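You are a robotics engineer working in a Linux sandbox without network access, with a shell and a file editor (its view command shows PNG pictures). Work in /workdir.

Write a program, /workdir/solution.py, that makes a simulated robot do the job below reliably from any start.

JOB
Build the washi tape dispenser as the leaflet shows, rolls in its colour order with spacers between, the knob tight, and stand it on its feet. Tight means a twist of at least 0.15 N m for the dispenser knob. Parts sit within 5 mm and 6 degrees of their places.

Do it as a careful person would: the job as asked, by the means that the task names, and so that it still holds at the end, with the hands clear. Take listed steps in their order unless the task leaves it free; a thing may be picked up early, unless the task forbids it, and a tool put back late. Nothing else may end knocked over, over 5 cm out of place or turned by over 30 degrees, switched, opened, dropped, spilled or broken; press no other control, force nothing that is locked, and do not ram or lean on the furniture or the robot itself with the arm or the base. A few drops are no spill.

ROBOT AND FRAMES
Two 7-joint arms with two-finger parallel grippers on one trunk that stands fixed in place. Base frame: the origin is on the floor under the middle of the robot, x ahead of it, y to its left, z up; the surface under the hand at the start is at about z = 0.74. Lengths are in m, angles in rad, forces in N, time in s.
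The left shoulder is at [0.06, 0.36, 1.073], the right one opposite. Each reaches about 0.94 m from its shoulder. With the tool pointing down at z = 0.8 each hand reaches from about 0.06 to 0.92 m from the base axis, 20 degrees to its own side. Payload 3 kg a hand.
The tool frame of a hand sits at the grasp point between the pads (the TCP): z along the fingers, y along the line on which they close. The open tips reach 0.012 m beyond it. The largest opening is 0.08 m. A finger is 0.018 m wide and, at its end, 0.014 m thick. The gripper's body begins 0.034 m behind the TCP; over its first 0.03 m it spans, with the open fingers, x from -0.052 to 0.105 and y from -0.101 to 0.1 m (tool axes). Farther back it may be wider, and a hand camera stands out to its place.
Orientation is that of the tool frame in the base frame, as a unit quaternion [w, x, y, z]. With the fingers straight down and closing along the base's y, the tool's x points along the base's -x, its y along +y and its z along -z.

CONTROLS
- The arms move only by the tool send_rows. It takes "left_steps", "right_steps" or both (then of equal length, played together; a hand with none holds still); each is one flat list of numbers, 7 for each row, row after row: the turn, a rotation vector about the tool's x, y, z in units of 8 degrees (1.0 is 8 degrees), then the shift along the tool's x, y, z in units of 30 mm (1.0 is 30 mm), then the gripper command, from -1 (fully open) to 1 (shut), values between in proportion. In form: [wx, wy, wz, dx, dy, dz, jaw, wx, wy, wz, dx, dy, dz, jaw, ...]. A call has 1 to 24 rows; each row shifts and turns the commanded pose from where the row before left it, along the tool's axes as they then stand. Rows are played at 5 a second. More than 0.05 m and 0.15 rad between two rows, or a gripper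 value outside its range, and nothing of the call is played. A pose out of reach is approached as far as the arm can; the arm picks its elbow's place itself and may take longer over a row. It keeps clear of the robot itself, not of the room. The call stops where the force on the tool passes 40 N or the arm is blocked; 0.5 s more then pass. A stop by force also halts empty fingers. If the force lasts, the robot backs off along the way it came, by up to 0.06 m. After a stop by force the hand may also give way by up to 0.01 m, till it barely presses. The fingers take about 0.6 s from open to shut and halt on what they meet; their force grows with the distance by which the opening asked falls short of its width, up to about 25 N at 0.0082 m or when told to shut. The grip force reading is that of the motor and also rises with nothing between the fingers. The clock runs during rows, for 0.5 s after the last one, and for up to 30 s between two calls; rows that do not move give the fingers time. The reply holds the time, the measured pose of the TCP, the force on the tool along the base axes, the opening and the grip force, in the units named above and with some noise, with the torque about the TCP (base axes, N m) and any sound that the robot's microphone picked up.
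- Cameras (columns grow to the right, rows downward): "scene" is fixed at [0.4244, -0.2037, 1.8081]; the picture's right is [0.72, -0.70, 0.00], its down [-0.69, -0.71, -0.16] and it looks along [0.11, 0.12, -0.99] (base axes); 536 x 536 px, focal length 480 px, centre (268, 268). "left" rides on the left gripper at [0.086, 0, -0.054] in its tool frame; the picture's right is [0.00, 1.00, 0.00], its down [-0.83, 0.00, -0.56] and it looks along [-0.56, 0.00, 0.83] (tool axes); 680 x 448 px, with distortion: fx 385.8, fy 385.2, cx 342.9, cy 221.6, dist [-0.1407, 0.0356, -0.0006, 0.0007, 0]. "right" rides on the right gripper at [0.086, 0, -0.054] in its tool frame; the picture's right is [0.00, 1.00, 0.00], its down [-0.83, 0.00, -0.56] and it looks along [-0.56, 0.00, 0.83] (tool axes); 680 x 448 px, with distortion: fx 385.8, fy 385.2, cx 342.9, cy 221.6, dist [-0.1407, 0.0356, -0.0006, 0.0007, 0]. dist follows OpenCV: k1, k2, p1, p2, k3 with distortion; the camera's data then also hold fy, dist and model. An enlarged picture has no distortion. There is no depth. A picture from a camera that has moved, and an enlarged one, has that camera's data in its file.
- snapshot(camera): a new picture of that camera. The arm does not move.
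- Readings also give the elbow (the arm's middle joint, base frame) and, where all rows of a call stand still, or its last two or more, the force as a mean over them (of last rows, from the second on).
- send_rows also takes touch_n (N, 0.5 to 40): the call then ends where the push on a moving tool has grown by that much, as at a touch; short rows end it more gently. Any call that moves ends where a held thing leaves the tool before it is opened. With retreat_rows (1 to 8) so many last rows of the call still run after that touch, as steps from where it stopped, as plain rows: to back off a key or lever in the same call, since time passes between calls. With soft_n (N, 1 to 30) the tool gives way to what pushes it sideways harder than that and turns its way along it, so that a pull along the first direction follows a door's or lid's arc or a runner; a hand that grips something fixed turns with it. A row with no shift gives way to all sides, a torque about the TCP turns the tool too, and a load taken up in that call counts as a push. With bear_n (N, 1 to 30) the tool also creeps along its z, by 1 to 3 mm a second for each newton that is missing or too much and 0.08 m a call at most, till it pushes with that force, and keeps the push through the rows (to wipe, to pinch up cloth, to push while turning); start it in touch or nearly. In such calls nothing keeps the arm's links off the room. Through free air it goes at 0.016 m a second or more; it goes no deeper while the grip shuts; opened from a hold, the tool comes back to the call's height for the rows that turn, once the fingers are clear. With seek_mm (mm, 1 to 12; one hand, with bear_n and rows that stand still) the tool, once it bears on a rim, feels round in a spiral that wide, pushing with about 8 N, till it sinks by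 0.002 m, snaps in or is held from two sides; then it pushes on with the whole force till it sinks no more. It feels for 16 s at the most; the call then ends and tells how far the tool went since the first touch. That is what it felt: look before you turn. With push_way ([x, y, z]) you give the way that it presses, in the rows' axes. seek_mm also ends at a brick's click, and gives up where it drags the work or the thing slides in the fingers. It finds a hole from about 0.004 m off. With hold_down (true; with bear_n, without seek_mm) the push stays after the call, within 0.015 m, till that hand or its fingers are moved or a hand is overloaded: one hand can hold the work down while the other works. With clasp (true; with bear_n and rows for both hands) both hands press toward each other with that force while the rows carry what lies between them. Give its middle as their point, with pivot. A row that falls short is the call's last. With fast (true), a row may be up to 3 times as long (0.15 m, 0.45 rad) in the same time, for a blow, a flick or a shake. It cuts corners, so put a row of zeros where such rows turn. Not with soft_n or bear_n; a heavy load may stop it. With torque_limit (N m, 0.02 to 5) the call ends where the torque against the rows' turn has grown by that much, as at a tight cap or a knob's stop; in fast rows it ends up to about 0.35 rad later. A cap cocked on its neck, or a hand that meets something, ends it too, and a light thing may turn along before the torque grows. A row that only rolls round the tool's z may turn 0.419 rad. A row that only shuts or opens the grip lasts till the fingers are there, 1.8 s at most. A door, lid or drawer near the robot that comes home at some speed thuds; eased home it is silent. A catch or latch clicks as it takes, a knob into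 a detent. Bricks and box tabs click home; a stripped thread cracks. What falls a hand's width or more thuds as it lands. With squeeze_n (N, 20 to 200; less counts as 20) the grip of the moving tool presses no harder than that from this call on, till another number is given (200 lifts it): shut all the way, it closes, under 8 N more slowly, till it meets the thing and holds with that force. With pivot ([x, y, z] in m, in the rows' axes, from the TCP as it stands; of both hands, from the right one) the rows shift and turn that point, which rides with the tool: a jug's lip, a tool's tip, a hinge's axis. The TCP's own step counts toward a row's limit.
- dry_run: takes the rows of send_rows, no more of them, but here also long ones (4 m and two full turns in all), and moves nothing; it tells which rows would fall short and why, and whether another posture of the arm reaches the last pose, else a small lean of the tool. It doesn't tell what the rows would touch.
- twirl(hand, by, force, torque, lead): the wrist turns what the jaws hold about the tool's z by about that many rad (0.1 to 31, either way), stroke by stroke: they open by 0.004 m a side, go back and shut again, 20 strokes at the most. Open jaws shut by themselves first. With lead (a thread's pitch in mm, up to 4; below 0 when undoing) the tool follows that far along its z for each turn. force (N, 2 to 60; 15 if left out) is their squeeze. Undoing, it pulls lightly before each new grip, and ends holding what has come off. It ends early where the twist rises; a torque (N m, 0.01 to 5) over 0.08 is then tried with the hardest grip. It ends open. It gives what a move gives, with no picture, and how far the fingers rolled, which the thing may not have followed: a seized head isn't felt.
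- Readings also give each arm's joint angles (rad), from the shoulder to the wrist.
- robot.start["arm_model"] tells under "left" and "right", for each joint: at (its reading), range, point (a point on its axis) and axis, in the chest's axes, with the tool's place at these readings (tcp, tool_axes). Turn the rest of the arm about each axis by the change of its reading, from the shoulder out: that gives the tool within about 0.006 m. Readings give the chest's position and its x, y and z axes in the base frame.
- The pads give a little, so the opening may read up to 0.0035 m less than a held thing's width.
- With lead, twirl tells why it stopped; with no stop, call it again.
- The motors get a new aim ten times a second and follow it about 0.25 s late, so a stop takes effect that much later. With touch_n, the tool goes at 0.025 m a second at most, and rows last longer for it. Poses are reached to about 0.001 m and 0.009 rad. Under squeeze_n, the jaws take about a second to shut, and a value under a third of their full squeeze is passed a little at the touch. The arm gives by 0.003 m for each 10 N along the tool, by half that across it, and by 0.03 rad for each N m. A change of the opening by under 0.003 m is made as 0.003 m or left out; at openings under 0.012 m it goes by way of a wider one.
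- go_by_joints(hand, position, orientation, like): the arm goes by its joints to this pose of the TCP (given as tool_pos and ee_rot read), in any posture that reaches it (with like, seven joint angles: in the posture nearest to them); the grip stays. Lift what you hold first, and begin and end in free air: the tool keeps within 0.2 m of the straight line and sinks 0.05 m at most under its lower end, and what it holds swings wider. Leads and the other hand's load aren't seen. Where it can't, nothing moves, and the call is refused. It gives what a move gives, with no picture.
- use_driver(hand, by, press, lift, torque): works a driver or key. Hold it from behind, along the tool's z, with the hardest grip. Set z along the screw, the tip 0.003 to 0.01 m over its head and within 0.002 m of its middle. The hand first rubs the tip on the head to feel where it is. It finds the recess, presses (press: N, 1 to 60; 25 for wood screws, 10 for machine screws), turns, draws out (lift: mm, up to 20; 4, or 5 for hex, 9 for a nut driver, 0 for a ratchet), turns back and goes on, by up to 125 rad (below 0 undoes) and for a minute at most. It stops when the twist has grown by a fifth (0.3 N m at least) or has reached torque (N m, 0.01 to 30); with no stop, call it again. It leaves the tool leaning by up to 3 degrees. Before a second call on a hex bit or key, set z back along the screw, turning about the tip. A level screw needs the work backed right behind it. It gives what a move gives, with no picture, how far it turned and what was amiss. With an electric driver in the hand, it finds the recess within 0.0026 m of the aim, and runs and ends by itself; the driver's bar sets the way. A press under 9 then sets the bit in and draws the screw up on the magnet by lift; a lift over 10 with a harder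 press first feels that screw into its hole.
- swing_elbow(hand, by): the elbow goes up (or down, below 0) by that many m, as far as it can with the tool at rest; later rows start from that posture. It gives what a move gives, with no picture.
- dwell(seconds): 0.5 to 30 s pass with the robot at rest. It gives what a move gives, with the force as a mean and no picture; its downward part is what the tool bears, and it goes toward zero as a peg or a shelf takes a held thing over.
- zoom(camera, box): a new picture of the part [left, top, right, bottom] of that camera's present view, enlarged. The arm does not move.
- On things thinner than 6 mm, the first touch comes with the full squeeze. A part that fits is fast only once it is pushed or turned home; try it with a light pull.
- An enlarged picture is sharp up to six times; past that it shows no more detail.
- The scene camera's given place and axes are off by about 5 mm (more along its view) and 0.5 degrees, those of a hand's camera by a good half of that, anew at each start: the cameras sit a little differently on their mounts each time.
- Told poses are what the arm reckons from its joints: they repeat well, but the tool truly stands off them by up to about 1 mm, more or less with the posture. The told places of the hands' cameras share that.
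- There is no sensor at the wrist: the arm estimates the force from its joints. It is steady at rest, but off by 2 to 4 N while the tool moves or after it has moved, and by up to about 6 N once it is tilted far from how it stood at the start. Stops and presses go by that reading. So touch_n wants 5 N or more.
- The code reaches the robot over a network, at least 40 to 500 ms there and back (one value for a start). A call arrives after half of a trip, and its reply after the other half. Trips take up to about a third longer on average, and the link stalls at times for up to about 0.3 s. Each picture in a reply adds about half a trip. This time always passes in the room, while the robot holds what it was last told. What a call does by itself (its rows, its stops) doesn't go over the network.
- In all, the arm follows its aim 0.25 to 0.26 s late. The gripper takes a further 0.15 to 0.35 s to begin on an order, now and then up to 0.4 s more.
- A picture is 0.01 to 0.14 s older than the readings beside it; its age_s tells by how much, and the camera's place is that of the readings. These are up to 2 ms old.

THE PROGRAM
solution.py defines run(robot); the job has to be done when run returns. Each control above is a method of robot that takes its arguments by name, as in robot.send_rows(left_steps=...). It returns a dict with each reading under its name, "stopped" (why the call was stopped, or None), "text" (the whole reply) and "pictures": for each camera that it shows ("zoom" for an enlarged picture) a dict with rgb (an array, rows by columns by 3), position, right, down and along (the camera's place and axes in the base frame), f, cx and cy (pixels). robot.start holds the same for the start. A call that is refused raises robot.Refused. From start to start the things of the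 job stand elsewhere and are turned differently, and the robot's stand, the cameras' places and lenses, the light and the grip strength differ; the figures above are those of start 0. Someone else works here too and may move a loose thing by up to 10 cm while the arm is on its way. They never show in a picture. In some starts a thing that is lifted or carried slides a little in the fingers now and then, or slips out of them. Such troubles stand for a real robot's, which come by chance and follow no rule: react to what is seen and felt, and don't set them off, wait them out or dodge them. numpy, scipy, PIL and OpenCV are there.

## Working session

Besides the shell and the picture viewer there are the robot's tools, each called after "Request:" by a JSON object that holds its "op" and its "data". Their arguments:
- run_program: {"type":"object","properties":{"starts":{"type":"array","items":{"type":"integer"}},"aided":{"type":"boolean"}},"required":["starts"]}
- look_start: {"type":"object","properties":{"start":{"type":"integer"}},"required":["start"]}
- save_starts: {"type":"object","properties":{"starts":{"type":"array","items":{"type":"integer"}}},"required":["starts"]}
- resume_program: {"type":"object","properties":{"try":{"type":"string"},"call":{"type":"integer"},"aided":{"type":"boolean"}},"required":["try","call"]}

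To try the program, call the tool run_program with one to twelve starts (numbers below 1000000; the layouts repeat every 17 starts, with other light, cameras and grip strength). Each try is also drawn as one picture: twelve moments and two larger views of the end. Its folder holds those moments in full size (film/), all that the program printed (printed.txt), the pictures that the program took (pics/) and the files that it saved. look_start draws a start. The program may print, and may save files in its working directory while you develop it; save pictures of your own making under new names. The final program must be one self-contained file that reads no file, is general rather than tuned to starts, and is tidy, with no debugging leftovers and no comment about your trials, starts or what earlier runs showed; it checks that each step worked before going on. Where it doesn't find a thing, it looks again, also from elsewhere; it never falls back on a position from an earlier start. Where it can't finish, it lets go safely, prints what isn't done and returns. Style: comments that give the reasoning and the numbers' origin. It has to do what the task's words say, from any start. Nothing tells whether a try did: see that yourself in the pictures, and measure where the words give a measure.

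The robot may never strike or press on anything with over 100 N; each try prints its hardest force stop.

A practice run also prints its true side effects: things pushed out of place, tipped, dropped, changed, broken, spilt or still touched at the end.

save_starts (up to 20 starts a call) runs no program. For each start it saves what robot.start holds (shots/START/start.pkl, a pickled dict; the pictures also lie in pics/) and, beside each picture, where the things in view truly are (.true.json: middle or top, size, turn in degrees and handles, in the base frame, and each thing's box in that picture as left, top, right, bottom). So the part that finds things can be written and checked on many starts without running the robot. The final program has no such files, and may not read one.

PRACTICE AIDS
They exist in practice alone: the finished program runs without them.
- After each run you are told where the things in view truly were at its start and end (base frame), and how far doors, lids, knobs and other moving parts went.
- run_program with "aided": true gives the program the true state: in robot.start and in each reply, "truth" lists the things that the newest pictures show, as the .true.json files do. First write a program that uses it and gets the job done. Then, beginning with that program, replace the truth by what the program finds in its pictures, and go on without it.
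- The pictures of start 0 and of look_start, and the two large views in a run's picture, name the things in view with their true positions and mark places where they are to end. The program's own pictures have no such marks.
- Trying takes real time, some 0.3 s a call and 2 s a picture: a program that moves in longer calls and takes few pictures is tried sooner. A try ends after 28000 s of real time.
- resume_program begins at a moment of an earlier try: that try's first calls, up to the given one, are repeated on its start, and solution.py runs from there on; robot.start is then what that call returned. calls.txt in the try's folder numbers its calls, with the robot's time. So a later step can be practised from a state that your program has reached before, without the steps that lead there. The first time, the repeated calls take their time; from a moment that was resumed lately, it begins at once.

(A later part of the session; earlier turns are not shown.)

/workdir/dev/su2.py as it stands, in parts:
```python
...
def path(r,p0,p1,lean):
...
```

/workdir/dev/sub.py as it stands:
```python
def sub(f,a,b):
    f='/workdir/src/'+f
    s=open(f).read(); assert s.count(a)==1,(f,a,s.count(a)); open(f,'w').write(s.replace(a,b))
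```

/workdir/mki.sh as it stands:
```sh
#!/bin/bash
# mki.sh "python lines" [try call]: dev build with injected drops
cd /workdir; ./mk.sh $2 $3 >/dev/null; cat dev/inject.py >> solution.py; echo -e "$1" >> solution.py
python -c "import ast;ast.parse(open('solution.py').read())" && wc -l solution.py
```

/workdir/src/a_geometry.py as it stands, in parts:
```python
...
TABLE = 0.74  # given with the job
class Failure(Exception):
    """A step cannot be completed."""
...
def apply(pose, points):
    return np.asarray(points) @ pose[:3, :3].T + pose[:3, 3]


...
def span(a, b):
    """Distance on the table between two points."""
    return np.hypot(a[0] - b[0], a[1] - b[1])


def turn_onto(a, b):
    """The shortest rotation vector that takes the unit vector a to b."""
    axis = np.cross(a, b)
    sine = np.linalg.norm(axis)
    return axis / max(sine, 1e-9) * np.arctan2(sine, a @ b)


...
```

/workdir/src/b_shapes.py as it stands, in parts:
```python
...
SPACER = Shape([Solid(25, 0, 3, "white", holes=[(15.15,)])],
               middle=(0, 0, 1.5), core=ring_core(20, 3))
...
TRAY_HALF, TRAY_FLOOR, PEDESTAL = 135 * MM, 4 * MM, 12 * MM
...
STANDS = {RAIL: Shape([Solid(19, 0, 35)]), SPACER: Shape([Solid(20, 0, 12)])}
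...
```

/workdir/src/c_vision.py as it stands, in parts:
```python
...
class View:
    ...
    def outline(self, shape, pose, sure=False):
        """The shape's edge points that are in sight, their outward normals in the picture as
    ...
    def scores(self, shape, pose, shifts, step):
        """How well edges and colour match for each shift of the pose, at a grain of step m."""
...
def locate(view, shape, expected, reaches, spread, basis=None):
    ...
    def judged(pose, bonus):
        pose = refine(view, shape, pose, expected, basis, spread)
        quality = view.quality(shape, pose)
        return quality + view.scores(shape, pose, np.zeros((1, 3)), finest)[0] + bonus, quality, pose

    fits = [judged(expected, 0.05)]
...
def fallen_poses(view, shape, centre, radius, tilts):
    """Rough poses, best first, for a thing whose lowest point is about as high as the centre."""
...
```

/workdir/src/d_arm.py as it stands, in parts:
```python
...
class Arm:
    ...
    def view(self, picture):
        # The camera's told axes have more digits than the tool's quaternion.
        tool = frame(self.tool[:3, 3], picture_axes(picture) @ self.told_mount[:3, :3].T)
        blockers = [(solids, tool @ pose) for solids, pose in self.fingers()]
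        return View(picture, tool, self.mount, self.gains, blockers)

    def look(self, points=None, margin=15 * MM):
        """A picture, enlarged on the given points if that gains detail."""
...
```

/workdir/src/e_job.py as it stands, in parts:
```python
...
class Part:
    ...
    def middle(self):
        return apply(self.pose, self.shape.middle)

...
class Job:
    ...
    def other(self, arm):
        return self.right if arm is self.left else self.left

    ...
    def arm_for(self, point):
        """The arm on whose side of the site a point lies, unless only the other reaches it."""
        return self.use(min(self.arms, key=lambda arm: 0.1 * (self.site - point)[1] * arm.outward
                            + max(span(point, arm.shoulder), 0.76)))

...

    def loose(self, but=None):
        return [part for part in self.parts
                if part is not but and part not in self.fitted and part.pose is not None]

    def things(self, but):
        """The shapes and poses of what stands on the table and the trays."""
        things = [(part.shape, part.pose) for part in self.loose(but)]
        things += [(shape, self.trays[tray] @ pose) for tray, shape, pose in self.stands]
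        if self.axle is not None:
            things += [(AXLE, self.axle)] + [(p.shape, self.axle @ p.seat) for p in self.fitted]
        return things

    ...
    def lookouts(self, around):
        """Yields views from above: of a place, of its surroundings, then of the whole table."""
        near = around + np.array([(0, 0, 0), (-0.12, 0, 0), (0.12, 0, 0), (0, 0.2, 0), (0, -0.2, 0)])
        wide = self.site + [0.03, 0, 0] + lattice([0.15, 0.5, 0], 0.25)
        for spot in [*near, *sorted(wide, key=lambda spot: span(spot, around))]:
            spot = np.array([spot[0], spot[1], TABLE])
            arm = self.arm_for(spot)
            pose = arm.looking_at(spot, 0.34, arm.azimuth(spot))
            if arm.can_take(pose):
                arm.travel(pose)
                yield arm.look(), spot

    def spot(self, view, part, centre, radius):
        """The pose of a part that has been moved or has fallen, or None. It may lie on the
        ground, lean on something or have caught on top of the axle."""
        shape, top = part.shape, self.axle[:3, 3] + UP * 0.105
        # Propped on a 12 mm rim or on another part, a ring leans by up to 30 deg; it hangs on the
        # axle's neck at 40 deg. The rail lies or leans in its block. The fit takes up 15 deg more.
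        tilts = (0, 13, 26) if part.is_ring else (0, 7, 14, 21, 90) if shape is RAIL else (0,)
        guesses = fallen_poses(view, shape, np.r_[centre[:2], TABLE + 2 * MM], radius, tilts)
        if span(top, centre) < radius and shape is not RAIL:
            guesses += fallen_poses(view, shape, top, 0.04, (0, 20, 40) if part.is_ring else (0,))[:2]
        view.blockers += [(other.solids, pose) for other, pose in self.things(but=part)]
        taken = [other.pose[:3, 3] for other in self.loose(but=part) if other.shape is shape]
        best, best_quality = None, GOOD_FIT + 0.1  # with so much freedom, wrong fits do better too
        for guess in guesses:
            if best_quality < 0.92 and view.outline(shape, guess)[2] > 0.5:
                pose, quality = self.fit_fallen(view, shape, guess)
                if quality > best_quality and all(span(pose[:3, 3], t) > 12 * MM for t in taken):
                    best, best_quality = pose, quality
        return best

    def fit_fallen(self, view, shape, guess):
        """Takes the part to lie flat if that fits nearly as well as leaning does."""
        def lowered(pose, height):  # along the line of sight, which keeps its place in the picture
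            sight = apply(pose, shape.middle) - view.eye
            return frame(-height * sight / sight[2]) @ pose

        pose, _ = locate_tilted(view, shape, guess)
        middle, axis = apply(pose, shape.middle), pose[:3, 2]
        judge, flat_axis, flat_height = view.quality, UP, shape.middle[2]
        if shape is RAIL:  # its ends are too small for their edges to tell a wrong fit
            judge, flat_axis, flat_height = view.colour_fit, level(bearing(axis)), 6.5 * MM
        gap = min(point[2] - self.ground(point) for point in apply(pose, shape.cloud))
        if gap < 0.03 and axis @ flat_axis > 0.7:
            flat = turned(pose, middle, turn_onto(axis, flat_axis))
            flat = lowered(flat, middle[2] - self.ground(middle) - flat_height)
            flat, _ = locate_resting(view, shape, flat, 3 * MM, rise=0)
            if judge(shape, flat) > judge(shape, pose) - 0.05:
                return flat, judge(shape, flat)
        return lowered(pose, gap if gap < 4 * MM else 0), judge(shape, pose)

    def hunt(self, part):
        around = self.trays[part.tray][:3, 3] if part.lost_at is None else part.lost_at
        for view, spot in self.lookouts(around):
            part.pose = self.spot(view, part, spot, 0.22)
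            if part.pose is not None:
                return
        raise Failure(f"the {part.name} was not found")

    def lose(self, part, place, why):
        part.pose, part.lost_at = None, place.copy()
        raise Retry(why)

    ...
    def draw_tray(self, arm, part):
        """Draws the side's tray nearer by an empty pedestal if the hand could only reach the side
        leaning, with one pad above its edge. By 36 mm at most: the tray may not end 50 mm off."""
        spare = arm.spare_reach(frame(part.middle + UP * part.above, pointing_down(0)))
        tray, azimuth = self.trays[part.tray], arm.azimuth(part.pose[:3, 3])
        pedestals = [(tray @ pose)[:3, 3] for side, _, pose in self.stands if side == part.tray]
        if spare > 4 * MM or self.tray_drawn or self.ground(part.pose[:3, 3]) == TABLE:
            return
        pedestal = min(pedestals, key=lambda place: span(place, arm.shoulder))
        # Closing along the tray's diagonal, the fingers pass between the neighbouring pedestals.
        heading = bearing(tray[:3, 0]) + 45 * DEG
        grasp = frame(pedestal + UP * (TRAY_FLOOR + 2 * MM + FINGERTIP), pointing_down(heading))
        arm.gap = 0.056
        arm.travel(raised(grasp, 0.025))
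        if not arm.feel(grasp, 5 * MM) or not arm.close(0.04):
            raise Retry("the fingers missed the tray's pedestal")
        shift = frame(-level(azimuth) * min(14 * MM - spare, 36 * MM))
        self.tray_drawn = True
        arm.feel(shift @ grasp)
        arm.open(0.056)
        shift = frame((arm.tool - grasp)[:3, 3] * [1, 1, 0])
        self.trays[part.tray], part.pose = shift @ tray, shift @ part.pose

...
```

```bash
cd /workdir; cat dev/sub.py; python - <<'E'
import sys; sys.path.insert(0,'dev')
from sub import sub
sub('e_job.py','''        view.blockers += [(other.solids, pose) for other, pose in self.things(but=part)]
''','''        view.blockers += [(other.solids, pose) for other, pose in self.things(but=part)
                          if other is not STANDS[SPACER]]
''')
sub('e_job.py','''            flat = lowered(flat, middle[2] - self.ground(middle) - flat_height)
''','''            ground = self.ground(middle)
            if any(span(middle, pedestal) < 0.02 for pedestal in self.pedestals()):
                ground = TABLE + PEDESTAL
            flat = lowered(flat, middle[2] - ground - flat_height)
''')
sub('e_job.py','''    def loose(self, but=None):''','''    def pedestals(self):
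        return [(self.trays[tray] @ pose)[:3, 3] for tray, shape, pose in self.stands
                if shape is STANDS[SPACER]]

    def loose(self, but=None):''')
sub('e_job.py','''        pedestals = [(tray @ pose)[:3, 3] for side, _, pose in self.stands if side == part.tray]
''','')
sub('e_job.py','''min(pedestals, key=''','''min(self.pedestals(), key=''')
E
time python dev/spot_test.py '021*' "True" v
```

```text
def sub(f,a,b):
    f='/workdir/src/'+f
    s=open(f).read(); assert s.count(a)==1,(f,a,s.count(a)); open(f,'w').write(s.replace(a,b))
21  1 68 spacer 1 r0.22 3s err [-0.4 -0.2  0.5] tilt 0/0 [(np.float64(1.0), 0)] 
21  1 70 spacer 1 r0.22 4s err [-0.3  0.1  0.5] tilt 0/0 [(np.float64(0.99), 0)] 
21  1 72 spacer 1 r0.22 11s NONE (true [array([529., -87., 753.])]) []   <<<<<
21  1 75 spacer 1 r0.22 11s NONE (true [array([529., -87., 753.])]) []   <<<<<
21  1 78 spacer 1 r0.22 3s err [0.4 1.4 0.5] tilt 0/0 [(np.float64(0.99), 1)] 
21  1 80 spacer 1 r0.12 2s err [0.5 0.7 0.5] tilt 0/0 [(np.float64(0.99), 1)] 
21  1 102 orange roll r0.22 2s err [ 0.8 -1.2  0.5] tilt 0/0 [(np.float64(1.0), 1)] 
21  1 104 orange roll r0.12 2s err [ 0.7 -0.6  0.5] tilt 0/0 [(np.float64(1.0), 1)] 
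21  1 133 spacer 2 r0.22 4s err [-0.6  1.7  0.5] tilt 0/0 [(np.float64(0.95), 1)] 
21  1 135 spacer 2 r0.12 2s err [0.2 1.5 0.5] tilt 0/0 [(np.float64(0.94), 1)] 
21  1 204 spacer 4 r0.22 4s err [-0.3 -0.6 -0.2] tilt 12/12 [(np.float64(0.99), 0)] 
21  1 206 spacer 4 r0.12 2s err [ 0.4 -0.1 -0.2] tilt 12/12 [(np.float64(0.96), 0)] 
21  1 249 spacer 5 r0.22 4s err [ 2.7 -0.  -7.5] tilt 0/0 [(np.float64(1.0), 7)] 
21  1 251 spacer 5 r0.12 2s err [-0.9  0.2  0.4] tilt 0/0 [(np.float64(0.99), 0)] 
21  1 284 rail r0.22 2s err [ 4.9 -0.7 -3.5] tilt 0/0 [(np.float64(1.0), 6)] 
21  1 286 rail r0.12 3s err [ 2.9 -0.8 -3.5] tilt 1/0 [(np.float64(0.93), 4)] 
21  1 326 side r0.22 12s err [-0.4 -0.1  0.5] tilt 0/0 [(np.float64(0.99), 0)] 
21  1 340 side r0.12 12s err [0.3 1.7 0.5] tilt 0/0 [(np.float64(1.0), 1)] 
21  4 53 pink roll r0.22 2s err [-1.2  0.7  0.5] tilt 0/0 [(np.float64(1.0), 1)] 
21  4 55 pink roll r0.12 2s err [-0.1  0.9  0.5] tilt 0/0 [(np.float64(1.0), 1)] 
21  4 84 spacer 1 r0.22 12s NONE (true [array([685.,  -5., 851.])]) [(np.float64(0.59), 6)]   <<<<<
21  4 86 spacer 1 r0.22 10s NONE (true [array([685.,  -5., 851.])]) [(np.float64(0.74), 187), (np.float64(0.59), 25)]   <<<<<
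21  4 88 spacer 1 r0.22 14s NONE (true [array([685.,  -5., 851.])]) [(np.float64(0.61), 190), (np.float64(0.74), 2)]   <<<<<
21  4 90 spacer 1 r0.22 11s NONE (true [array([685.,  -5., 851.])]) []   <<<<<
21  4 93 spacer 1 r0.22 9s err [-2.2 -0.6  1.6] tilt 42/42 [(np.float64(0.8), 2)] 
21  4 95 spacer 1 r0.12 2s err [-1.2  0.7 -0.9] tilt 41/42 [(np.float64(0.79), 1)] 
21  4 116 orange roll r0.22 2s err [-0.9  0.2  0.5] tilt 0/0 [(np.float64(1.0), 1)] 
21  4 118 orange roll r0.12 2s err [0.1 0.4 0.5] tilt 0/0 [(np.float64(1.0), 0)] 
21  4 160 yellow roll r0.22 4s err [ 0.9  1.3 -2.9] tilt 32/32 [(np.float64(0.61), 147), (np.float64(0.81), 85), (np.float64(0.92), 3)] 
21  4 163 yellow roll r0.12 8s err [ 0.8 -1.3 -1.1] tilt 32/32 [(np.float64(0.97), 1)] 
21  4 185 spacer 3 r0.22 3s err [-0.9  0.6  0.5] tilt 0/0 [(np.float64(0.97), 1)] 
21  4 187 spacer 3 r0.12 1s err [-1.6 -0.6  0.5] tilt 0/0 [(np.float64(0.95), 1)] 
21  4 209 green roll r0.22 2s err [-0.1  0.3  0.5] tilt 0/0 [(np.float64(1.0), 0)] 
21  4 211 green roll r0.12 2s err [0.3 0.2 0.5] tilt 0/0 [(np.float64(1.0), 0)] 
21  4 232 spacer 4 r0.22 4s err [-1.3  0.9  0.5] tilt 0/0 [(np.float64(0.99), 1)] 
21  4 234 spacer 4 r0.22 3s err [0.5 0.7 0.5] tilt 0/0 [(np.float64(0.99), 0)] 
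21  4 236 spacer 4 r0.12 1s err [-2.  -0.4  0.5] tilt 0/0 [(np.float64(0.95), 2)] 
21  4 238 spacer 4 r0.22 3s err [-0.4  0.6  0.5] tilt 0/0 [(np.float64(0.99), 0)] 
21  4 240 spacer 4 r0.12 1s err [-2.1  0.1  0.5] tilt 0/0 [(np.float64(0.94), 2)] 
21  4 262 blue roll r0.22 2s err [0.9 0.9 0.5] tilt 0/0 [(np.float64(1.0), 1)] 
21  4 264 blue roll r0.12 2s err [0.  0.8 0.5] tilt 0/0 [(np.float64(0.98), 0)] 
21  4 294 spacer 5 r0.22 4s err [-1.4  1.2  0.4] tilt 14/14 [(np.float64(0.99), 1)] 
21  4 296 spacer 5 r0.12 13s err [-0.9  2.   0.3] tilt 14/14 [(np.float64(0.9), 2)] 
21  4 298 spacer 5 r0.12 14s err [-1.1  1.9  0.3] tilt 14/14 [(np.float64(0.91), 2)] 
21  4 300 spacer 5 r0.12 13s err [-0.7  1.5  0.3] tilt 14/14 [(np.float64(0.89), 1)] 
21  4 302 spacer 5 r0.12 2s err [-1.1  1.3  0.3] tilt 14/14 [(np.float64(0.94), 1)] 
21  4 324 purple roll r0.22 2s err [-0.1  0.8  0.5] tilt 0/0 [(np.float64(0.93), 0)] 
21  4 326 purple roll r0.12 2s err [-0.3  1.   0.5] tilt 0/0 [(np.float64(0.93), 1)] 
21  4 346 rail r0.22 2s err [4.4 0.3 2.7] tilt 5/6 [(np.float64(1.0), 5)] 
21  4 348 rail r0.12 5s err [ 2.2  0.1 -3.5] tilt 6/6 [(np.float64(0.65), 19), (np.float64(1.0), 4)] 
21  4 361 rail r0.12 3s err [ 1.3  1.3 -3.5] tilt 6/6 [(np.float64(1.0), 3)] 
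21  4 372 rail r0.12 3s err [ 2.  -0.3 -3.5] tilt 0/0 [(np.float64(1.0), 4)] 
21  4 402 side r0.22 14s err [ 5.1 -0.3 -7.5] tilt 0/0 [(np.float64(0.94), 9)] 
21  4 404 side r0.12 17s err [ 0.8  0.7 -0.3] tilt 1/0 [(np.float64(0.94), 1)] 
21  4 435 knob r0.22 1s err [ 0.1 -0.   0. ] tilt 0/0 [(np.float64(0.99), 0)] 
21  4 437 knob r0.12 1s err [-0.8  0.7  0. ] tilt 0/0 [(np.float64(0.99), 1)] 
21  8 52 pink roll r0.12 2s err [ 0.  -0.3  0.5] tilt 0/0 [(np.float64(1.0), 0)] 
21  8 54 pink roll r0.12 2s err [ 0.4 -0.3  0.5] tilt 0/0 [(np.float64(1.0), 0)] 
21  8 83 spacer 1 r0.22 4s err [ 2.2  0.8 -5.5] tilt 0/12 [(np.float64(0.96), 5)] 
21  8 97 spacer 1 r0.12 2s err [-1.3 -0.4  0.5] tilt 0/0 [(np.float64(0.94), 1)] 
21  8 141 spacer 2 r0.22 3s err [-1.5 -0.5  0.5] tilt 0/0 [(np.float64(0.98), 1)] 
55 good of 61
real	2m33.065s
user	4m57.930s
sys	0m4.321s
```

View /workdir/view/rep.png

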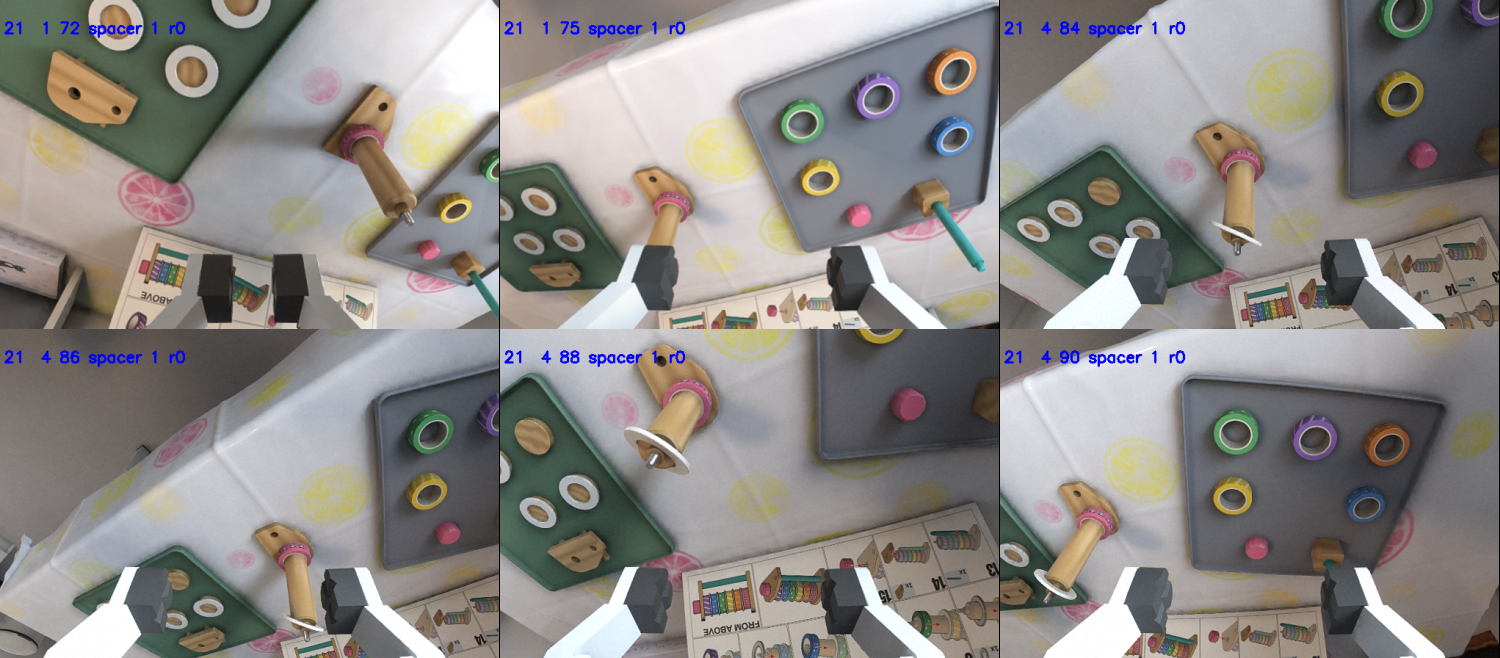

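```bash
cd /workdir; python - <<'E'
import sys; sys.path.insert(0,'dev')
from sub import sub
sub('e_job.py','''            part.pose = self.spot(view, part, spot, 0.22)
            if part.pose is not None:
                return
        raise Failure(f"the {part.name} was not found")
''','''            part.pose = self.spot(view, part, spot, 0.22)
            if part.pose is not None:  # the cloth's print can pass for a part until it is enlarged
                view = self.arm_for(spot).look(apply(part.pose, part.shape.cloud), 0.04)
                part.pose = self.spot(view, part, part.middle, 0.02)
            if part.pose is not None:
                return
        raise Failure(f"the {part.name} was not found within reach")
''')
sub('e_job.py','''            if best_quality < 0.92 and view.outline(shape, guess)[2] > 0.5:
''','''            near = min(span(guess[:3, 3], arm.shoulder) for arm in self.arms) < 0.88
            if near and best_quality < 0.92 and view.outline(shape, guess)[2] > 0.5:
''')
E
grep -n "span(top" -A3 src/e_job.py; awk 'length>100{print FILENAME": "FNR": "length}' src/[a-y]_*.py; python -m pyflakes --version 2>&1; python -m pycodestyle --version 2>&1
```

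```text
334:        if span(top, centre) < radius and shape is not RAIL:
335-            guesses += fallen_poses(view, shape, top, 0.04, (0, 20, 40) if part.is_ring else (0,))[:2]
336-        view.blockers += [(other.solids, pose) for other, pose in self.things(but=part)
337-                          if other is not STANDS[SPACER]]
src/c_vision.py: 230: 101
src/e_job.py: 316: 101
src/e_job.py: 335: 102
python3.13: No module named pyflakes
python3.13: No module named pycodestyle
```

```bash
cd /workdir; python - <<'E'
import sys; sys.path.insert(0,'dev')
from sub import sub
sub('e_job.py','''part.middle, 0.02)
            if part.pose''','''part.middle, 0.03)
            if part.pose''')
sub('e_job.py','''            guesses += fallen_poses(view, shape, top, 0.04, (0, 20, 40) if part.is_ring else (0,))[:2]
''','''            tilts = (0, 20, 40) if part.is_ring else (0,)
            guesses += fallen_poses(view, shape, top, 0.04, tilts)[:2]
''')
sub('e_job.py','''        near = around + np.array([(0, 0, 0), (-0.12, 0, 0), (0.12, 0, 0), (0, 0.2, 0), (0, -0.2, 0)])
''','''        near = [around + (x, y, 0) for x, y in ((0, 0), (-0.12, 0), (0.12, 0), (0, 0.2), (0, -0.2))]
''')
sub('c_vision.py','''        return quality + view.scores(shape, pose, np.zeros((1, 3)), finest)[0] + bonus, quality, pose
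''','''        score = view.scores(shape, pose, np.zeros((1, 3)), finest)[0]
        return quality + score + bonus, quality, pose
''')
sub('a_geometry.py','''    """The shortest rotation vector that takes the unit vector a to b."""''','''    """The shortest rotation vector that takes the direction a to b."""''')
E
awk 'length>100{print FILENAME": "FNR": "length}' src/[a-y]_*.py
./mki.sh "DROPS = {'roll':0.25,'spacer':0.4,'rail':1,'side':1,'knob':1}"
```

```text
1944 solution.py
```

Request:
{"op": "run_program", "data": {"starts": [1,3,6,12], "aided": true}}

```text
start 1: the program ran to its end; ended at 530 s after 292 calls; force stops 0; side effects: none; picture: runs/022_start1/film.png
truly, at the start (base frame, m): dispenser axle middle [0.556, 0.09, 0.808], turned 51.0 degrees; pink washi roll middle [0.586, 0.367, 0.751], turned -85.0 degrees; spacer disc middle [0.529, -0.088, 0.753], turned -96.0 degrees; orange washi roll middle [0.499, 0.44, 0.751], turned -85.0 degrees; spacer disc middle [0.521, -0.167, 0.753], turned -96.0 degrees; yellow washi roll middle [0.593, 0.288, 0.751], turned -85.0 degrees; spacer disc middle [0.513, -0.247, 0.753], turned -96.0 degrees; green washi roll middle [0.514, 0.28, 0.751], turned -85.0 degrees; spacer disc middle [0.609, -0.096, 0.753], turned -96.0 degrees; blue washi roll middle [0.579, 0.447, 0.751], turned -85.0 degrees; spacer disc middle [0.601, -0.175, 0.753], turned -96.0 degrees; purple washi roll middle [0.506, 0.36, 0.751], turned -85.0 degrees; tape rail middle [0.663, 0.425, 0.809], turned -85.0 degrees; dispenser side middle [0.683, -0.179, 0.756], turned 174.0 degrees; dispenser knob middle [0.672, 0.33, 0.753], turned -85.0 degrees; grey tape tray middle [0.588, 0.368, 0.757], turned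 -85.0 degrees
truly, at the end (base frame, m): dispenser axle middle [0.578, 0.094, 0.808], turned -91.0 degrees; pink washi roll middle [0.591, 0.096, 0.756], turned -112.0 degrees; spacer disc middle [0.591, 0.096, 0.765], turned -56.0 degrees; orange washi roll middle [0.591, 0.096, 0.774], turned -100.0 degrees; spacer disc middle [0.591, 0.096, 0.801], turned -28.0 degrees; yellow washi roll middle [0.591, 0.096, 0.792], turned -73.0 degrees; spacer disc middle [0.591, 0.096, 0.837], turned -39.0 degrees; green washi roll middle [0.591, 0.096, 0.81], turned -82.0 degrees; spacer disc middle [0.591, 0.096, 0.783], turned -51.0 degrees; blue washi roll middle [0.591, 0.096, 0.828], turned -69.0 degrees; spacer disc middle [0.591, 0.097, 0.819], turned -24.0 degrees; purple washi roll middle [0.591, 0.096, 0.846], turned -111.0 degrees; dispenser side middle [0.683, -0.179, 0.756], turned 174.0 degrees; dispenser knob middle [0.673, 0.331, 0.753], turned -84.0 degrees; grey tape tray middle [0.589, 0.369, 0.757], turned -84.0 degrees; green spacer tray middle [0.603, -0.176, 0.746], turned -96.0 degrees
[0 t=0] wall 17:58:36
[78 t=154] Trying again to fit the orange roll: DROPPED at [0.6086 0.0985 0.9289].
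[79 t=155] Trying again to fit the orange roll: the part has slipped out of the fingers.
[110 t=211] Trying again to fit the spacer 2: DROPPED at [ 0.6094 -0.0953  0.9297].
[111 t=212] Trying again to fit the spacer 2: the part has slipped out of the fingers.
[214 t=402] Trying again to fit the purple roll: DROPPED at [0.5421 0.2624 0.93  ].
[214 t=402] Trying again to fit the purple roll: the part has slipped out of the fingers.
[237 t=449] Trying again to fit the rail: DROPPED at [0.5395 0.0951 1.0041].
[237 t=449] Trying again to fit the rail: the part has slipped out of the fingers.
[292 t=530] Stopped: the rail was not found within reach. Not done: fit the rail; fit the side; fit the knob; tighten the knob; stand the dispenser on its feet.
[292 t=530] end wall 18:13:45

start 3: the program ran to its end; ended at 903 s after 464 calls; force stops 3, the hardest at 40 N; side effects: none; picture: runs/022_start3/film.png
truly, at the start (base frame, m): dispenser axle middle [0.724, 0.018, 0.808], turned -32.0 degrees; pink washi roll middle [0.698, 0.225, 0.751], turned -90.0 degrees; spacer disc middle [0.634, -0.233, 0.753], turned -94.0 degrees; orange washi roll middle [0.618, 0.305, 0.751], turned -90.0 degrees; spacer disc middle [0.629, -0.313, 0.753], turned -94.0 degrees; yellow washi roll middle [0.698, 0.145, 0.751], turned -90.0 degrees; spacer disc middle [0.624, -0.392, 0.753], turned -94.0 degrees; green washi roll middle [0.618, 0.145, 0.751], turned -90.0 degrees; spacer disc middle [0.714, -0.238, 0.753], turned -94.0 degrees; blue washi roll middle [0.698, 0.305, 0.751], turned -90.0 degrees; spacer disc middle [0.709, -0.318, 0.753], turned -94.0 degrees; purple washi roll middle [0.618, 0.225, 0.751], turned -90.0 degrees; tape rail middle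 [0.78, 0.275, 0.809], turned -90.0 degrees; dispenser side middle [0.791, -0.319, 0.756], turned 176.0 degrees; dispenser knob middle [0.78, 0.18, 0.753], turned -90.0 degrees; green spacer tray middle [0.711, -0.318, 0.746], turned -94.0 degrees
truly, at the end (base frame, m): dispenser axle middle [0.636, -0.047, 0.808], turned -99.0 degrees; pink washi roll middle [0.649, -0.047, 0.756], turned -123.0 degrees; spacer disc middle [0.649, -0.047, 0.765], turned -18.0 degrees; orange washi roll middle [0.649, -0.047, 0.774], turned -81.0 degrees; spacer disc middle [0.649, -0.047, 0.801], turned -20.0 degrees; yellow washi roll middle [0.649, -0.047, 0.792], turned -88.0 degrees; spacer disc middle [0.649, -0.048, 0.837], turned -55.0 degrees; green washi roll middle [0.648, -0.047, 0.81], turned -85.0 degrees; spacer disc middle [0.649, -0.047, 0.783], turned -65.0 degrees; blue washi roll middle [0.649, -0.047, 0.828], turned -81.0 degrees; spacer disc middle [0.649, -0.047, 0.819], turned -23.0 degrees; purple washi roll middle [0.649, -0.047, 0.846], turned -114.0 degrees; tape rail middle [0.605, -0.048, 0.802], turned -34.0 degrees; dispenser side middle [0.636, -0.047, 0.861], turned -99.0 degrees; dispenser knob middle [0.651, -0.071, 0.874], turned -110.0 degrees; grey tape tray middle [0.702, 0.225, 0.757], turned -90.0 degrees
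[0 t=0] wall 17:58:35
[63 t=108] Trying again to fit the spacer 1: DROPPED at [ 0.6585 -0.0428  0.9301].
[64 t=109] Trying again to fit the spacer 1: the part has slipped out of the fingers.
[93 t=176] Trying again to fit the spacer 1: the part has slipped out of the fingers.
[112 t=226] Trying again to fit the spacer 1: the arm was stopped on its way.
[113 t=227] Trying again to fit the spacer 1: the part has slipped out of the fingers.
[122 t=260] Trying again to fit the spacer 1: the fingers did not get hold of the part.
[128 t=270] Trying again to fit the spacer 1: the fingers did not get hold of the part.
[165 t=342] Trying again to fit the spacer 2: DROPPED at [ 0.7061 -0.2047  0.9292].
[166 t=343] Trying again to fit the spacer 2: the part has slipped out of the fingers.
[216 t=426] Trying again to fit the green roll: DROPPED at [0.6189 0.1442 0.9302].
[216 t=426] Trying again to fit the green roll: the part has slipped out of the fingers.
[266 t=510] Trying again to fit the spacer 5: DROPPED at [ 0.6442 -0.2298  0.9298].
[267 t=511] Trying again to fit the spacer 5: the part has slipped out of the fingers.
[275 t=524] Trying again to fit the spacer 5: the fingers did not get hold of the part.
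[308 t=582] Trying again to fit the rail: DROPPED at [ 0.6111 -0.0268  1.005 ].
[308 t=582] Trying again to fit the rail: the part has slipped out of the fingers.
[377 t=708] Trying again to fit the side: DROPPED at [ 0.7091 -0.1625  0.9704].
[377 t=708] Trying again to fit the side: the part has slipped out of the fingers.
[406 t=801] Trying again to fit the knob: DROPPED at [ 0.6489 -0.0544  0.9301].
[406 t=801] Trying again to fit the knob: the part has slipped out of the fingers.
[464 t=903] Stopped: the knob was not found within reach. Not done: fit the knob; tighten the knob; stand the dispenser on its feet.
[464 t=903] end wall 18:26:48

start 6: the program ran to its end; ended at 816 s after 462 calls; force stops 0; side effects: none; picture: runs/022_start6/film.png
truly, at the start (base frame, m): dispenser axle middle [0.612, -0.158, 0.808], turned 50.0 degrees; pink washi roll middle [0.6, 0.15, 0.751], turned -91.0 degrees; spacer disc middle [0.524, -0.291, 0.753], turned -89.0 degrees; orange washi roll middle [0.522, 0.232, 0.751], turned -91.0 degrees; spacer disc middle [0.526, -0.371, 0.753], turned -89.0 degrees; yellow washi roll middle [0.598, 0.07, 0.751], turned -91.0 degrees; spacer disc middle [0.528, -0.451, 0.753], turned -89.0 degrees; green washi roll middle [0.518, 0.072, 0.751], turned -91.0 degrees; spacer disc middle [0.604, -0.289, 0.753], turned -89.0 degrees; blue washi roll middle [0.602, 0.23, 0.751], turned -91.0 degrees; spacer disc middle [0.606, -0.369, 0.753], turned -89.0 degrees; purple washi roll middle [0.52, 0.152, 0.751], turned -91.0 degrees; tape rail middle [0.683, 0.198, 0.809], turned -91.0 degrees; dispenser side middle [0.688, -0.363, 0.756], turned -179.0 degrees; dispenser knob middle [0.681, 0.103, 0.753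], turned -91.0 degrees; grey tape tray middle [0.602, 0.15, 0.757], turned -91.0 degrees
truly, at the end (base frame, m): dispenser axle middle [0.593, -0.108, 0.808], turned -105.0 degrees; pink washi roll middle [0.606, -0.11, 0.756], turned -95.0 degrees; spacer disc middle [0.607, -0.11, 0.783], turned -12.0 degrees; orange washi roll middle [0.606, -0.11, 0.774], turned -176.0 degrees; spacer disc middle [0.606, -0.11, 0.819], turned 3.0 degrees; yellow washi roll middle [0.606, -0.11, 0.792], turned -94.0 degrees; spacer disc middle [0.606, -0.11, 0.837], turned 11.0 degrees; green washi roll middle [0.606, -0.11, 0.81], turned -90.0 degrees; spacer disc middle [0.607, -0.11, 0.765], turned -45.0 degrees; blue washi roll middle [0.606, -0.11, 0.828], turned -132.0 degrees; spacer disc middle [0.606, -0.11, 0.801], turned 3.0 degrees; purple washi roll middle [0.606, -0.11, 0.846], turned -105.0 degrees; tape rail middle [0.562, -0.106, 0.802], turned -159.0 degrees; dispenser side middle [0.594, -0.108, 0.861], turned -107.0 degrees; dispenser knob middle [0.564, -0.298, 0.753], turned 62.0 degrees; grey tape tray middle [0.602, 0.15, 0.757], turned -91.0 degrees
[0 t=0] wall 17:58:35
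[52 t=99] Trying again to fit the pink roll: DROPPED at [ 0.6057 -0.1008  0.9293].
[53 t=100] Trying again to fit the pink roll: the part has slipped out of the fingers.
[131 t=232] Trying again to fit the spacer 2: DROPPED at [ 0.572  -0.1762  0.9298].
[132 t=233] Trying again to fit the spacer 2: the part has slipped out of the fingers.
[163 t=292] Trying again to fit the yellow roll: DROPPED at [0.5986 0.0697 0.9303].
[163 t=292] Trying again to fit the yellow roll: the part has slipped out of the fingers.
[187 t=332] Trying again to fit the spacer 3: DROPPED at [ 0.6077 -0.3693  0.93  ].
[188 t=332] Trying again to fit the spacer 3: the part has slipped out of the fingers.
[238 t=420] Trying again to fit the blue roll: DROPPED at [0.6007 0.032  0.9302].
[238 t=420] Trying again to fit the blue roll: the part has slipped out of the fingers.
[262 t=461] Trying again to fit the spacer 5: DROPPED at [ 0.5572 -0.3283  0.9298].
[263 t=462] Trying again to fit the spacer 5: the part has slipped out of the fingers.
[299 t=526] Trying again to fit the rail: DROPPED at [ 0.5613 -0.1113  1.0047].
[299 t=526] Trying again to fit the rail: the part has slipped out of the fingers.
[348 t=621] Trying again to fit the side: DROPPED at [ 0.6346 -0.2118  0.9745].
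[348 t=621] Trying again to fit the side: the part has slipped out of the fingers.
[382 t=713] Trying again to fit the knob: DROPPED at [ 0.6001 -0.1178  0.9292].
[383 t=714] Trying again to fit the knob: the part has slipped out of the fingers.
[407 t=752] Trying again to fit the knob: the knob missed the stud.
[415 t=761] Trying again to fit the knob: the knob missed the stud.
[423 t=770] Trying again to fit the knob: the knob missed the stud.
[431 t=778] Trying again to fit the knob: the knob missed the stud.
[445 t=792] Trying again to fit the knob: the knob missed the stud.
[455 t=802] Stopped: the knob missed the stud. Not done: fit the knob; tighten the knob; stand the dispenser on its feet.
[462 t=815] end wall 18:23:48

start 12: the program ran to its end; ended at 859 s after 453 calls; force stops 0; side effects: none; picture: runs/022_start12/film.png
truly, at the start (base frame, m): dispenser axle middle [0.771, -0.148, 0.808], turned 169.0 degrees; pink washi roll middle [0.689, 0.171, 0.751], turned -93.0 degrees; spacer disc middle [0.618, -0.295, 0.753], turned -90.0 degrees; orange washi roll middle [0.614, 0.255, 0.751], turned -93.0 degrees; spacer disc middle [0.618, -0.375, 0.753], turned -90.0 degrees; yellow washi roll middle [0.685, 0.091, 0.751], turned -93.0 degrees; spacer disc middle [0.618, -0.455, 0.753], turned -90.0 degrees; green washi roll middle [0.605, 0.095, 0.751], turned -93.0 degrees; spacer disc middle [0.698, -0.295, 0.753], turned -90.0 degrees; blue washi roll middle [0.693, 0.251, 0.751], turned -93.0 degrees; spacer disc middle [0.698, -0.375, 0.753], turned -90.0 degrees; purple washi roll middle [0.609, 0.175, 0.751], turned -93.0 degrees; tape rail middle [0.774, 0.217, 0.809], turned -93.0 degrees; dispenser side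 middle [0.78, -0.37, 0.756], turned 180.0 degrees; dispenser knob middle [0.769, 0.122, 0.753], turned -93.0 degrees; green spacer tray middle [0.7, -0.375, 0.746], turned -90.0 degrees
truly, at the end (base frame, m): dispenser axle middle [0.643, -0.09, 0.768], turned -144.0 degrees; pink washi roll middle [0.696, -0.082, 0.769], turned 114.0 degrees; spacer disc middle [0.687, -0.085, 0.769], turned -68.0 degrees; orange washi roll middle [0.679, -0.089, 0.769], turned 113.0 degrees; spacer disc middle [0.654, -0.099, 0.77], turned -67.0 degrees; yellow washi roll middle [0.662, -0.096, 0.77], turned -69.0 degrees; spacer disc middle [0.621, -0.113, 0.77], turned -67.0 degrees; green washi roll middle [0.646, -0.103, 0.77], turned -69.0 degrees; spacer disc middle [0.671, -0.092, 0.769], turned -68.0 degrees; blue washi roll middle [0.629, -0.11, 0.77], turned -68.0 degrees; spacer disc middle [0.637, -0.106, 0.77], turned -67.0 degrees; purple washi roll middle [0.612, -0.116, 0.77], turned 117.0 degrees; tape rail middle [0.636, -0.059, 0.762], turned 114.0 degrees; dispenser side middle [0.595, -0.111, 0.769], turned 133.0 degrees; dispenser knob middle [0.587, -0.127, 0.771], turned 114.0 degrees; green spacer tray middle [0.699, -0.38, 0.746], turned -90.0 degrees
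[0 t=0] wall 17:58:36
[109 t=181] Trying again to fit the yellow roll: DROPPED at [0.685  0.0906 0.9301].
[109 t=181] Trying again to fit the yellow roll: the part has slipped out of the fingers.
[159 t=264] Trying again to fit the spacer 4: DROPPED at [ 0.6667 -0.1641  0.9295].
[160 t=265] Trying again to fit the spacer 4: the part has slipped out of the fingers.
[197 t=334] Trying again to fit the spacer 5: DROPPED at [ 0.6295 -0.0797  0.93  ].
[197 t=334] Trying again to fit the spacer 5: the part has slipped out of the fingers.
[261 t=459] Trying again to fit the rail: DROPPED at [0.6726 0.0509 1.0052].
[261 t=459] Trying again to fit the rail: the part has slipped out of the fingers.
[307 t=542] Trying again to fit the side: DROPPED at [ 0.747  -0.3196  0.9443].
[307 t=542] Trying again to fit the side: the part has slipped out of the fingers.
[335 t=630] Trying again to fit the knob: DROPPED at [0.6939 0.0133 0.9287].
[336 t=630] Trying again to fit the knob: the part has slipped out of the fingers.
[453 t=859] end wall 18:37:41
```

View /workdir/runs/022_start1/film.png

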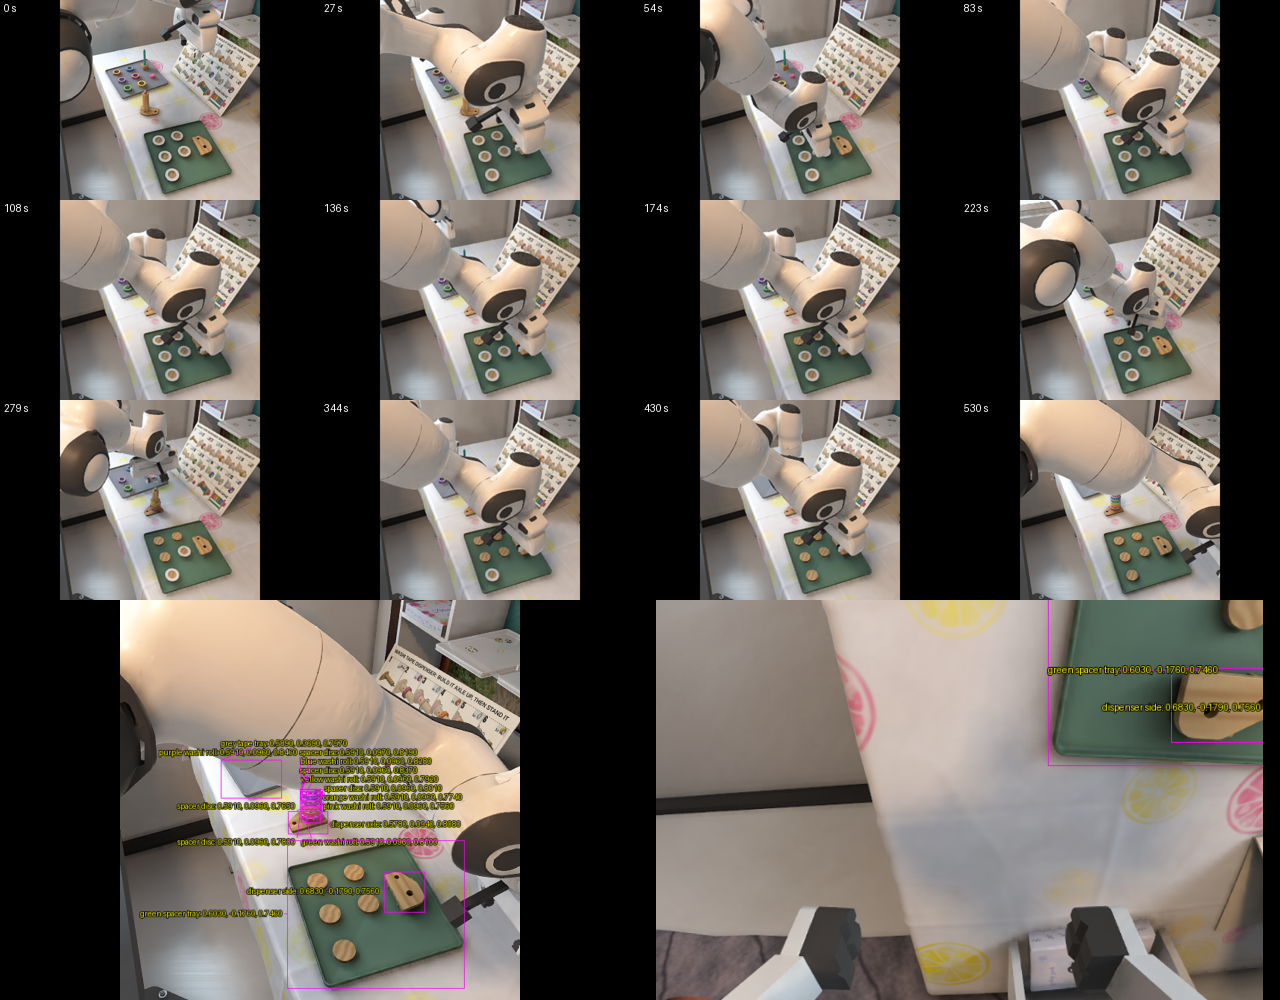

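```bash
cd /workdir; cat dev/log.sh; dev/log.sh 022_start3 60 135 210
```

```text
#!/bin/bash
# log.sh RUN from to : dev log between two call numbers
awk -v a=$2 -v b=$3 '/^\[/{split(substr($1,2),x," ");n=x[1]+0} n>=a && n<=b' /workdir/runs/$1/log.txt | sed 's/ w=[0-9]*//; s/dispenser //' | cut -c1-${4:-170}
[61 t=99] close right True 0.0489 F 0.0
Trying again to fit the spacer 1: DROPPED at [ 0.6585 -0.0428  0.9301].
Trying again to fit the spacer 1: the part has slipped out of the fingers.
      fit is_seated q=0.00 c=0.16 moved [  3.9   4.2 -12.2]
      fit see_axle q=0.96 c=1.00 moved [-2.2  0.2  0. ]
[69 t=114] see_axle True [653.3 -51.8 740. ] yaw -3.5 tilt 0.0 true axle d=[0.7 0.9 0. ] yaw -93.0 tilt 0
      fit is_seated q=0.00 c=0.15 moved [ 1.2  2.9 -2.8]
      fit see_axle q=0.92 c=0.99 moved [-0.5 -0.5 -0. ]
[71 t=118] see_axle True [652.8 -52.3 740. ] yaw -3.3 tilt 0.0 true axle d=[ 0.2  0.4 -0. ] yaw -93.0 tilt 0
      fit is_seated q=0.00 c=0.00 moved [ 2.7  1.5 -8.9]
[71 t=118] is_seated spacer 1 False ======
[74 t=124] spot spacer 1 [ 670.6 -134.8  740.8] yaw 0.0 tilt 1.8 true spacer disc d=[0.7 0.2 1.3] yaw 6.0 tilt 180
[75 t=124] spot spacer 1 [ 671.  -133.5  740. ] yaw 0.0 tilt 0.1 true spacer disc d=[1.  1.5 0.5] yaw 6.0 tilt 180
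[75 t=124] choose_site [ 0.6612 -0.0321  0.74  ]
      fit see_axle q=0.97 c=0.92 moved [ 2.3  0.5 -0.2]
[77 t=149] see_axle True [655.1 -51.8 740. ] yaw -4.2 tilt 0.0 true axle d=[2.5 1.1 0. ] yaw -93.0 tilt 0
[80 t=156] close left True 0.0283 F 2.5
      fit see_axle q=0.95 c=0.96 moved [ 0.7  0.8 -0.3]
[85 t=161] see_axle True [661.2 -32.4 740. ] yaw -7.9 tilt 0.0 true axle d=[ 2.6  0.4 -0. ] yaw -97.0 tilt 0
[86 t=164] plan_grasp spacer 1 [ 671.  -133.5  740. ] yaw 0.0 tilt 0.1 right gap 0.0655 turn 40 (0, 0, 0) clear [ 8.5934 16.66  ]
[88 t=167] spot spacer 1 [ 669.4 -135.3  740. ] yaw 0.0 tilt 0.0 true spacer disc d=[-0.6 -0.3  0.5] yaw 6.0 tilt 180
   ! 91 ['stopped in row 1 (right hand): the force on the tool passed its limit at 40 N (the readings are from after the stop); the commanded pose is now the measured one']
[91 t=173] close right True 0.0504 F -0.6
Trying again to fit the spacer 1: the part has slipped out of the fingers.
      fit is_seated q=0.00 c=0.00 moved [  4.6   4.6 -15.1]
      fit see_axle q=0.97 c=1.00 moved [-1.8 -0.1 -0. ]
[99 t=182] see_axle True [659.4 -32.5 740. ] yaw -7.5 tilt 0.0 true axle d=[0.7 0.2 0. ] yaw -97.0 tilt 0
      fit is_seated q=0.00 c=0.21 moved [ 0.6  3.2 -3.1]
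      fit see_axle q=0.94 c=1.00 moved [-0.9 -0.3  0.2]
[101 t=186] see_axle True [658.5 -32.7 740. ] yaw -7.3 tilt 0.0 true axle d=[-0.1 -0.1  0. ] yaw -97.0 tilt 0
      fit is_seated q=0.00 c=0.10 moved [ 2.6 -1.7 -2.3]
[101 t=186] is_seated spacer 1 False ======
[104 t=191] spot spacer 1 [ 669.7 -133.8  740. ] yaw -0.0 tilt 0.0 true spacer disc d=[-0.3  1.2  0.5] yaw 6.0 tilt 180
[105 t=191] spot spacer 1 [ 669.5 -134.1  740. ] yaw 0.0 tilt 0.0 true spacer disc d=[-0.5  0.9  0.5] yaw 6.0 tilt 180
[105 t=191] choose_site [ 0.6612 -0.0321  0.74  ]
[106 t=215] plan_grasp spacer 1 [ 669.5 -134.1  740. ] yaw 0.0 tilt 0.0 right gap 0.0655 turn 40 (0, 0, 0) clear [ 8.2877 16.2615]
[108 t=218] spot spacer 1 [ 668.7 -134.9  740. ] yaw -0.0 tilt 0.0 true spacer disc d=[-1.3  0.1  0.5] yaw 6.0 tilt 180
[111 t=224] close right True 0.0485 F 3.0
   ! 112 ['heard: thud', 'stopped in row 7 (right hand): the held thing left the tool; the commanded pose is now the measured one']
Trying again to fit the spacer 1: the arm was stopped on its way.
Trying again to fit the spacer 1: the part has slipped out of the fingers.
[116 t=230] spot spacer 1 [ 664.4 -131.6  740. ] yaw -0.0 tilt 0.0 true spacer disc d=[-0.6  0.4  0.5] yaw 4.0 tilt 180
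[117 t=230] spot spacer 1 [ 664.7 -131.2  740. ] yaw 0.0 tilt 0.0 true spacer disc d=[-0.3  0.8  0.5] yaw 4.0 tilt 180
[117 t=230] choose_site [ 0.6612 -0.0271  0.74  ]
[117 t=230] plan_grasp spacer 1 [ 664.7 -131.2  740. ] yaw 0.0 tilt 0.0 right gap 0.0655 turn 40 (0, 0, 0) clear [10.3495 16.4519]
[119 t=245] spot spacer 1 [ 664.5 -131.6  740. ] yaw 0.0 tilt 0.0 true spacer disc d=[-0.5  0.4  0.5] yaw 4.0 tilt 180
   ! 122 ['stopped in row 1 (right hand): the force on the tool passed its limit at 40 N (the readings are from after the stop); the commanded pose is now the measured one']
[122 t=260] close right False 0.0605 F 0.6
Trying again to fit the spacer 1: the fingers did not get hold of the part.
[124 t=263] choose_site [ 0.6562 -0.0321  0.74  ]
[124 t=263] plan_grasp spacer 1 [ 664.5 -131.6  740. ] yaw 0.0 tilt 0.0 right gap 0.0655 turn 60 (0, 0, 0) clear [30.1003 30.2065]
[126 t=266] spot spacer 1 [ 664.7 -131.9  740. ] yaw 0.0 tilt 0.0 true spacer disc d=[-0.3  0.1  0.5] yaw 4.0 tilt 180
   ! 128 ['stopped in row 2 (right hand): the force on the tool passed its limit at 40 N (the readings are from after the stop); the commanded pose is now the measured one']
Trying again to fit the spacer 1: the fingers did not get hold of the part.
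[129 t=272] choose_site [ 0.6612 -0.0321  0.74  ]
[129 t=272] plan_grasp spacer 1 [ 664.7 -131.9  740. ] yaw 0.0 tilt 0.0 right gap 0.0655 turn 80 (0, 0, 0) clear [20.4211 31.    ]
[131 t=274] spot spacer 1 [ 664.7 -132.   740. ] yaw -0.0 tilt 0.0 true spacer disc d=[-0.3  0.   0.5] yaw 4.0 tilt 180
[134 t=285] close right True 0.0487 F 2.4
      fit measure_held q=0.82 c=0.93 moved [-0.6 -0.   0.3]
```

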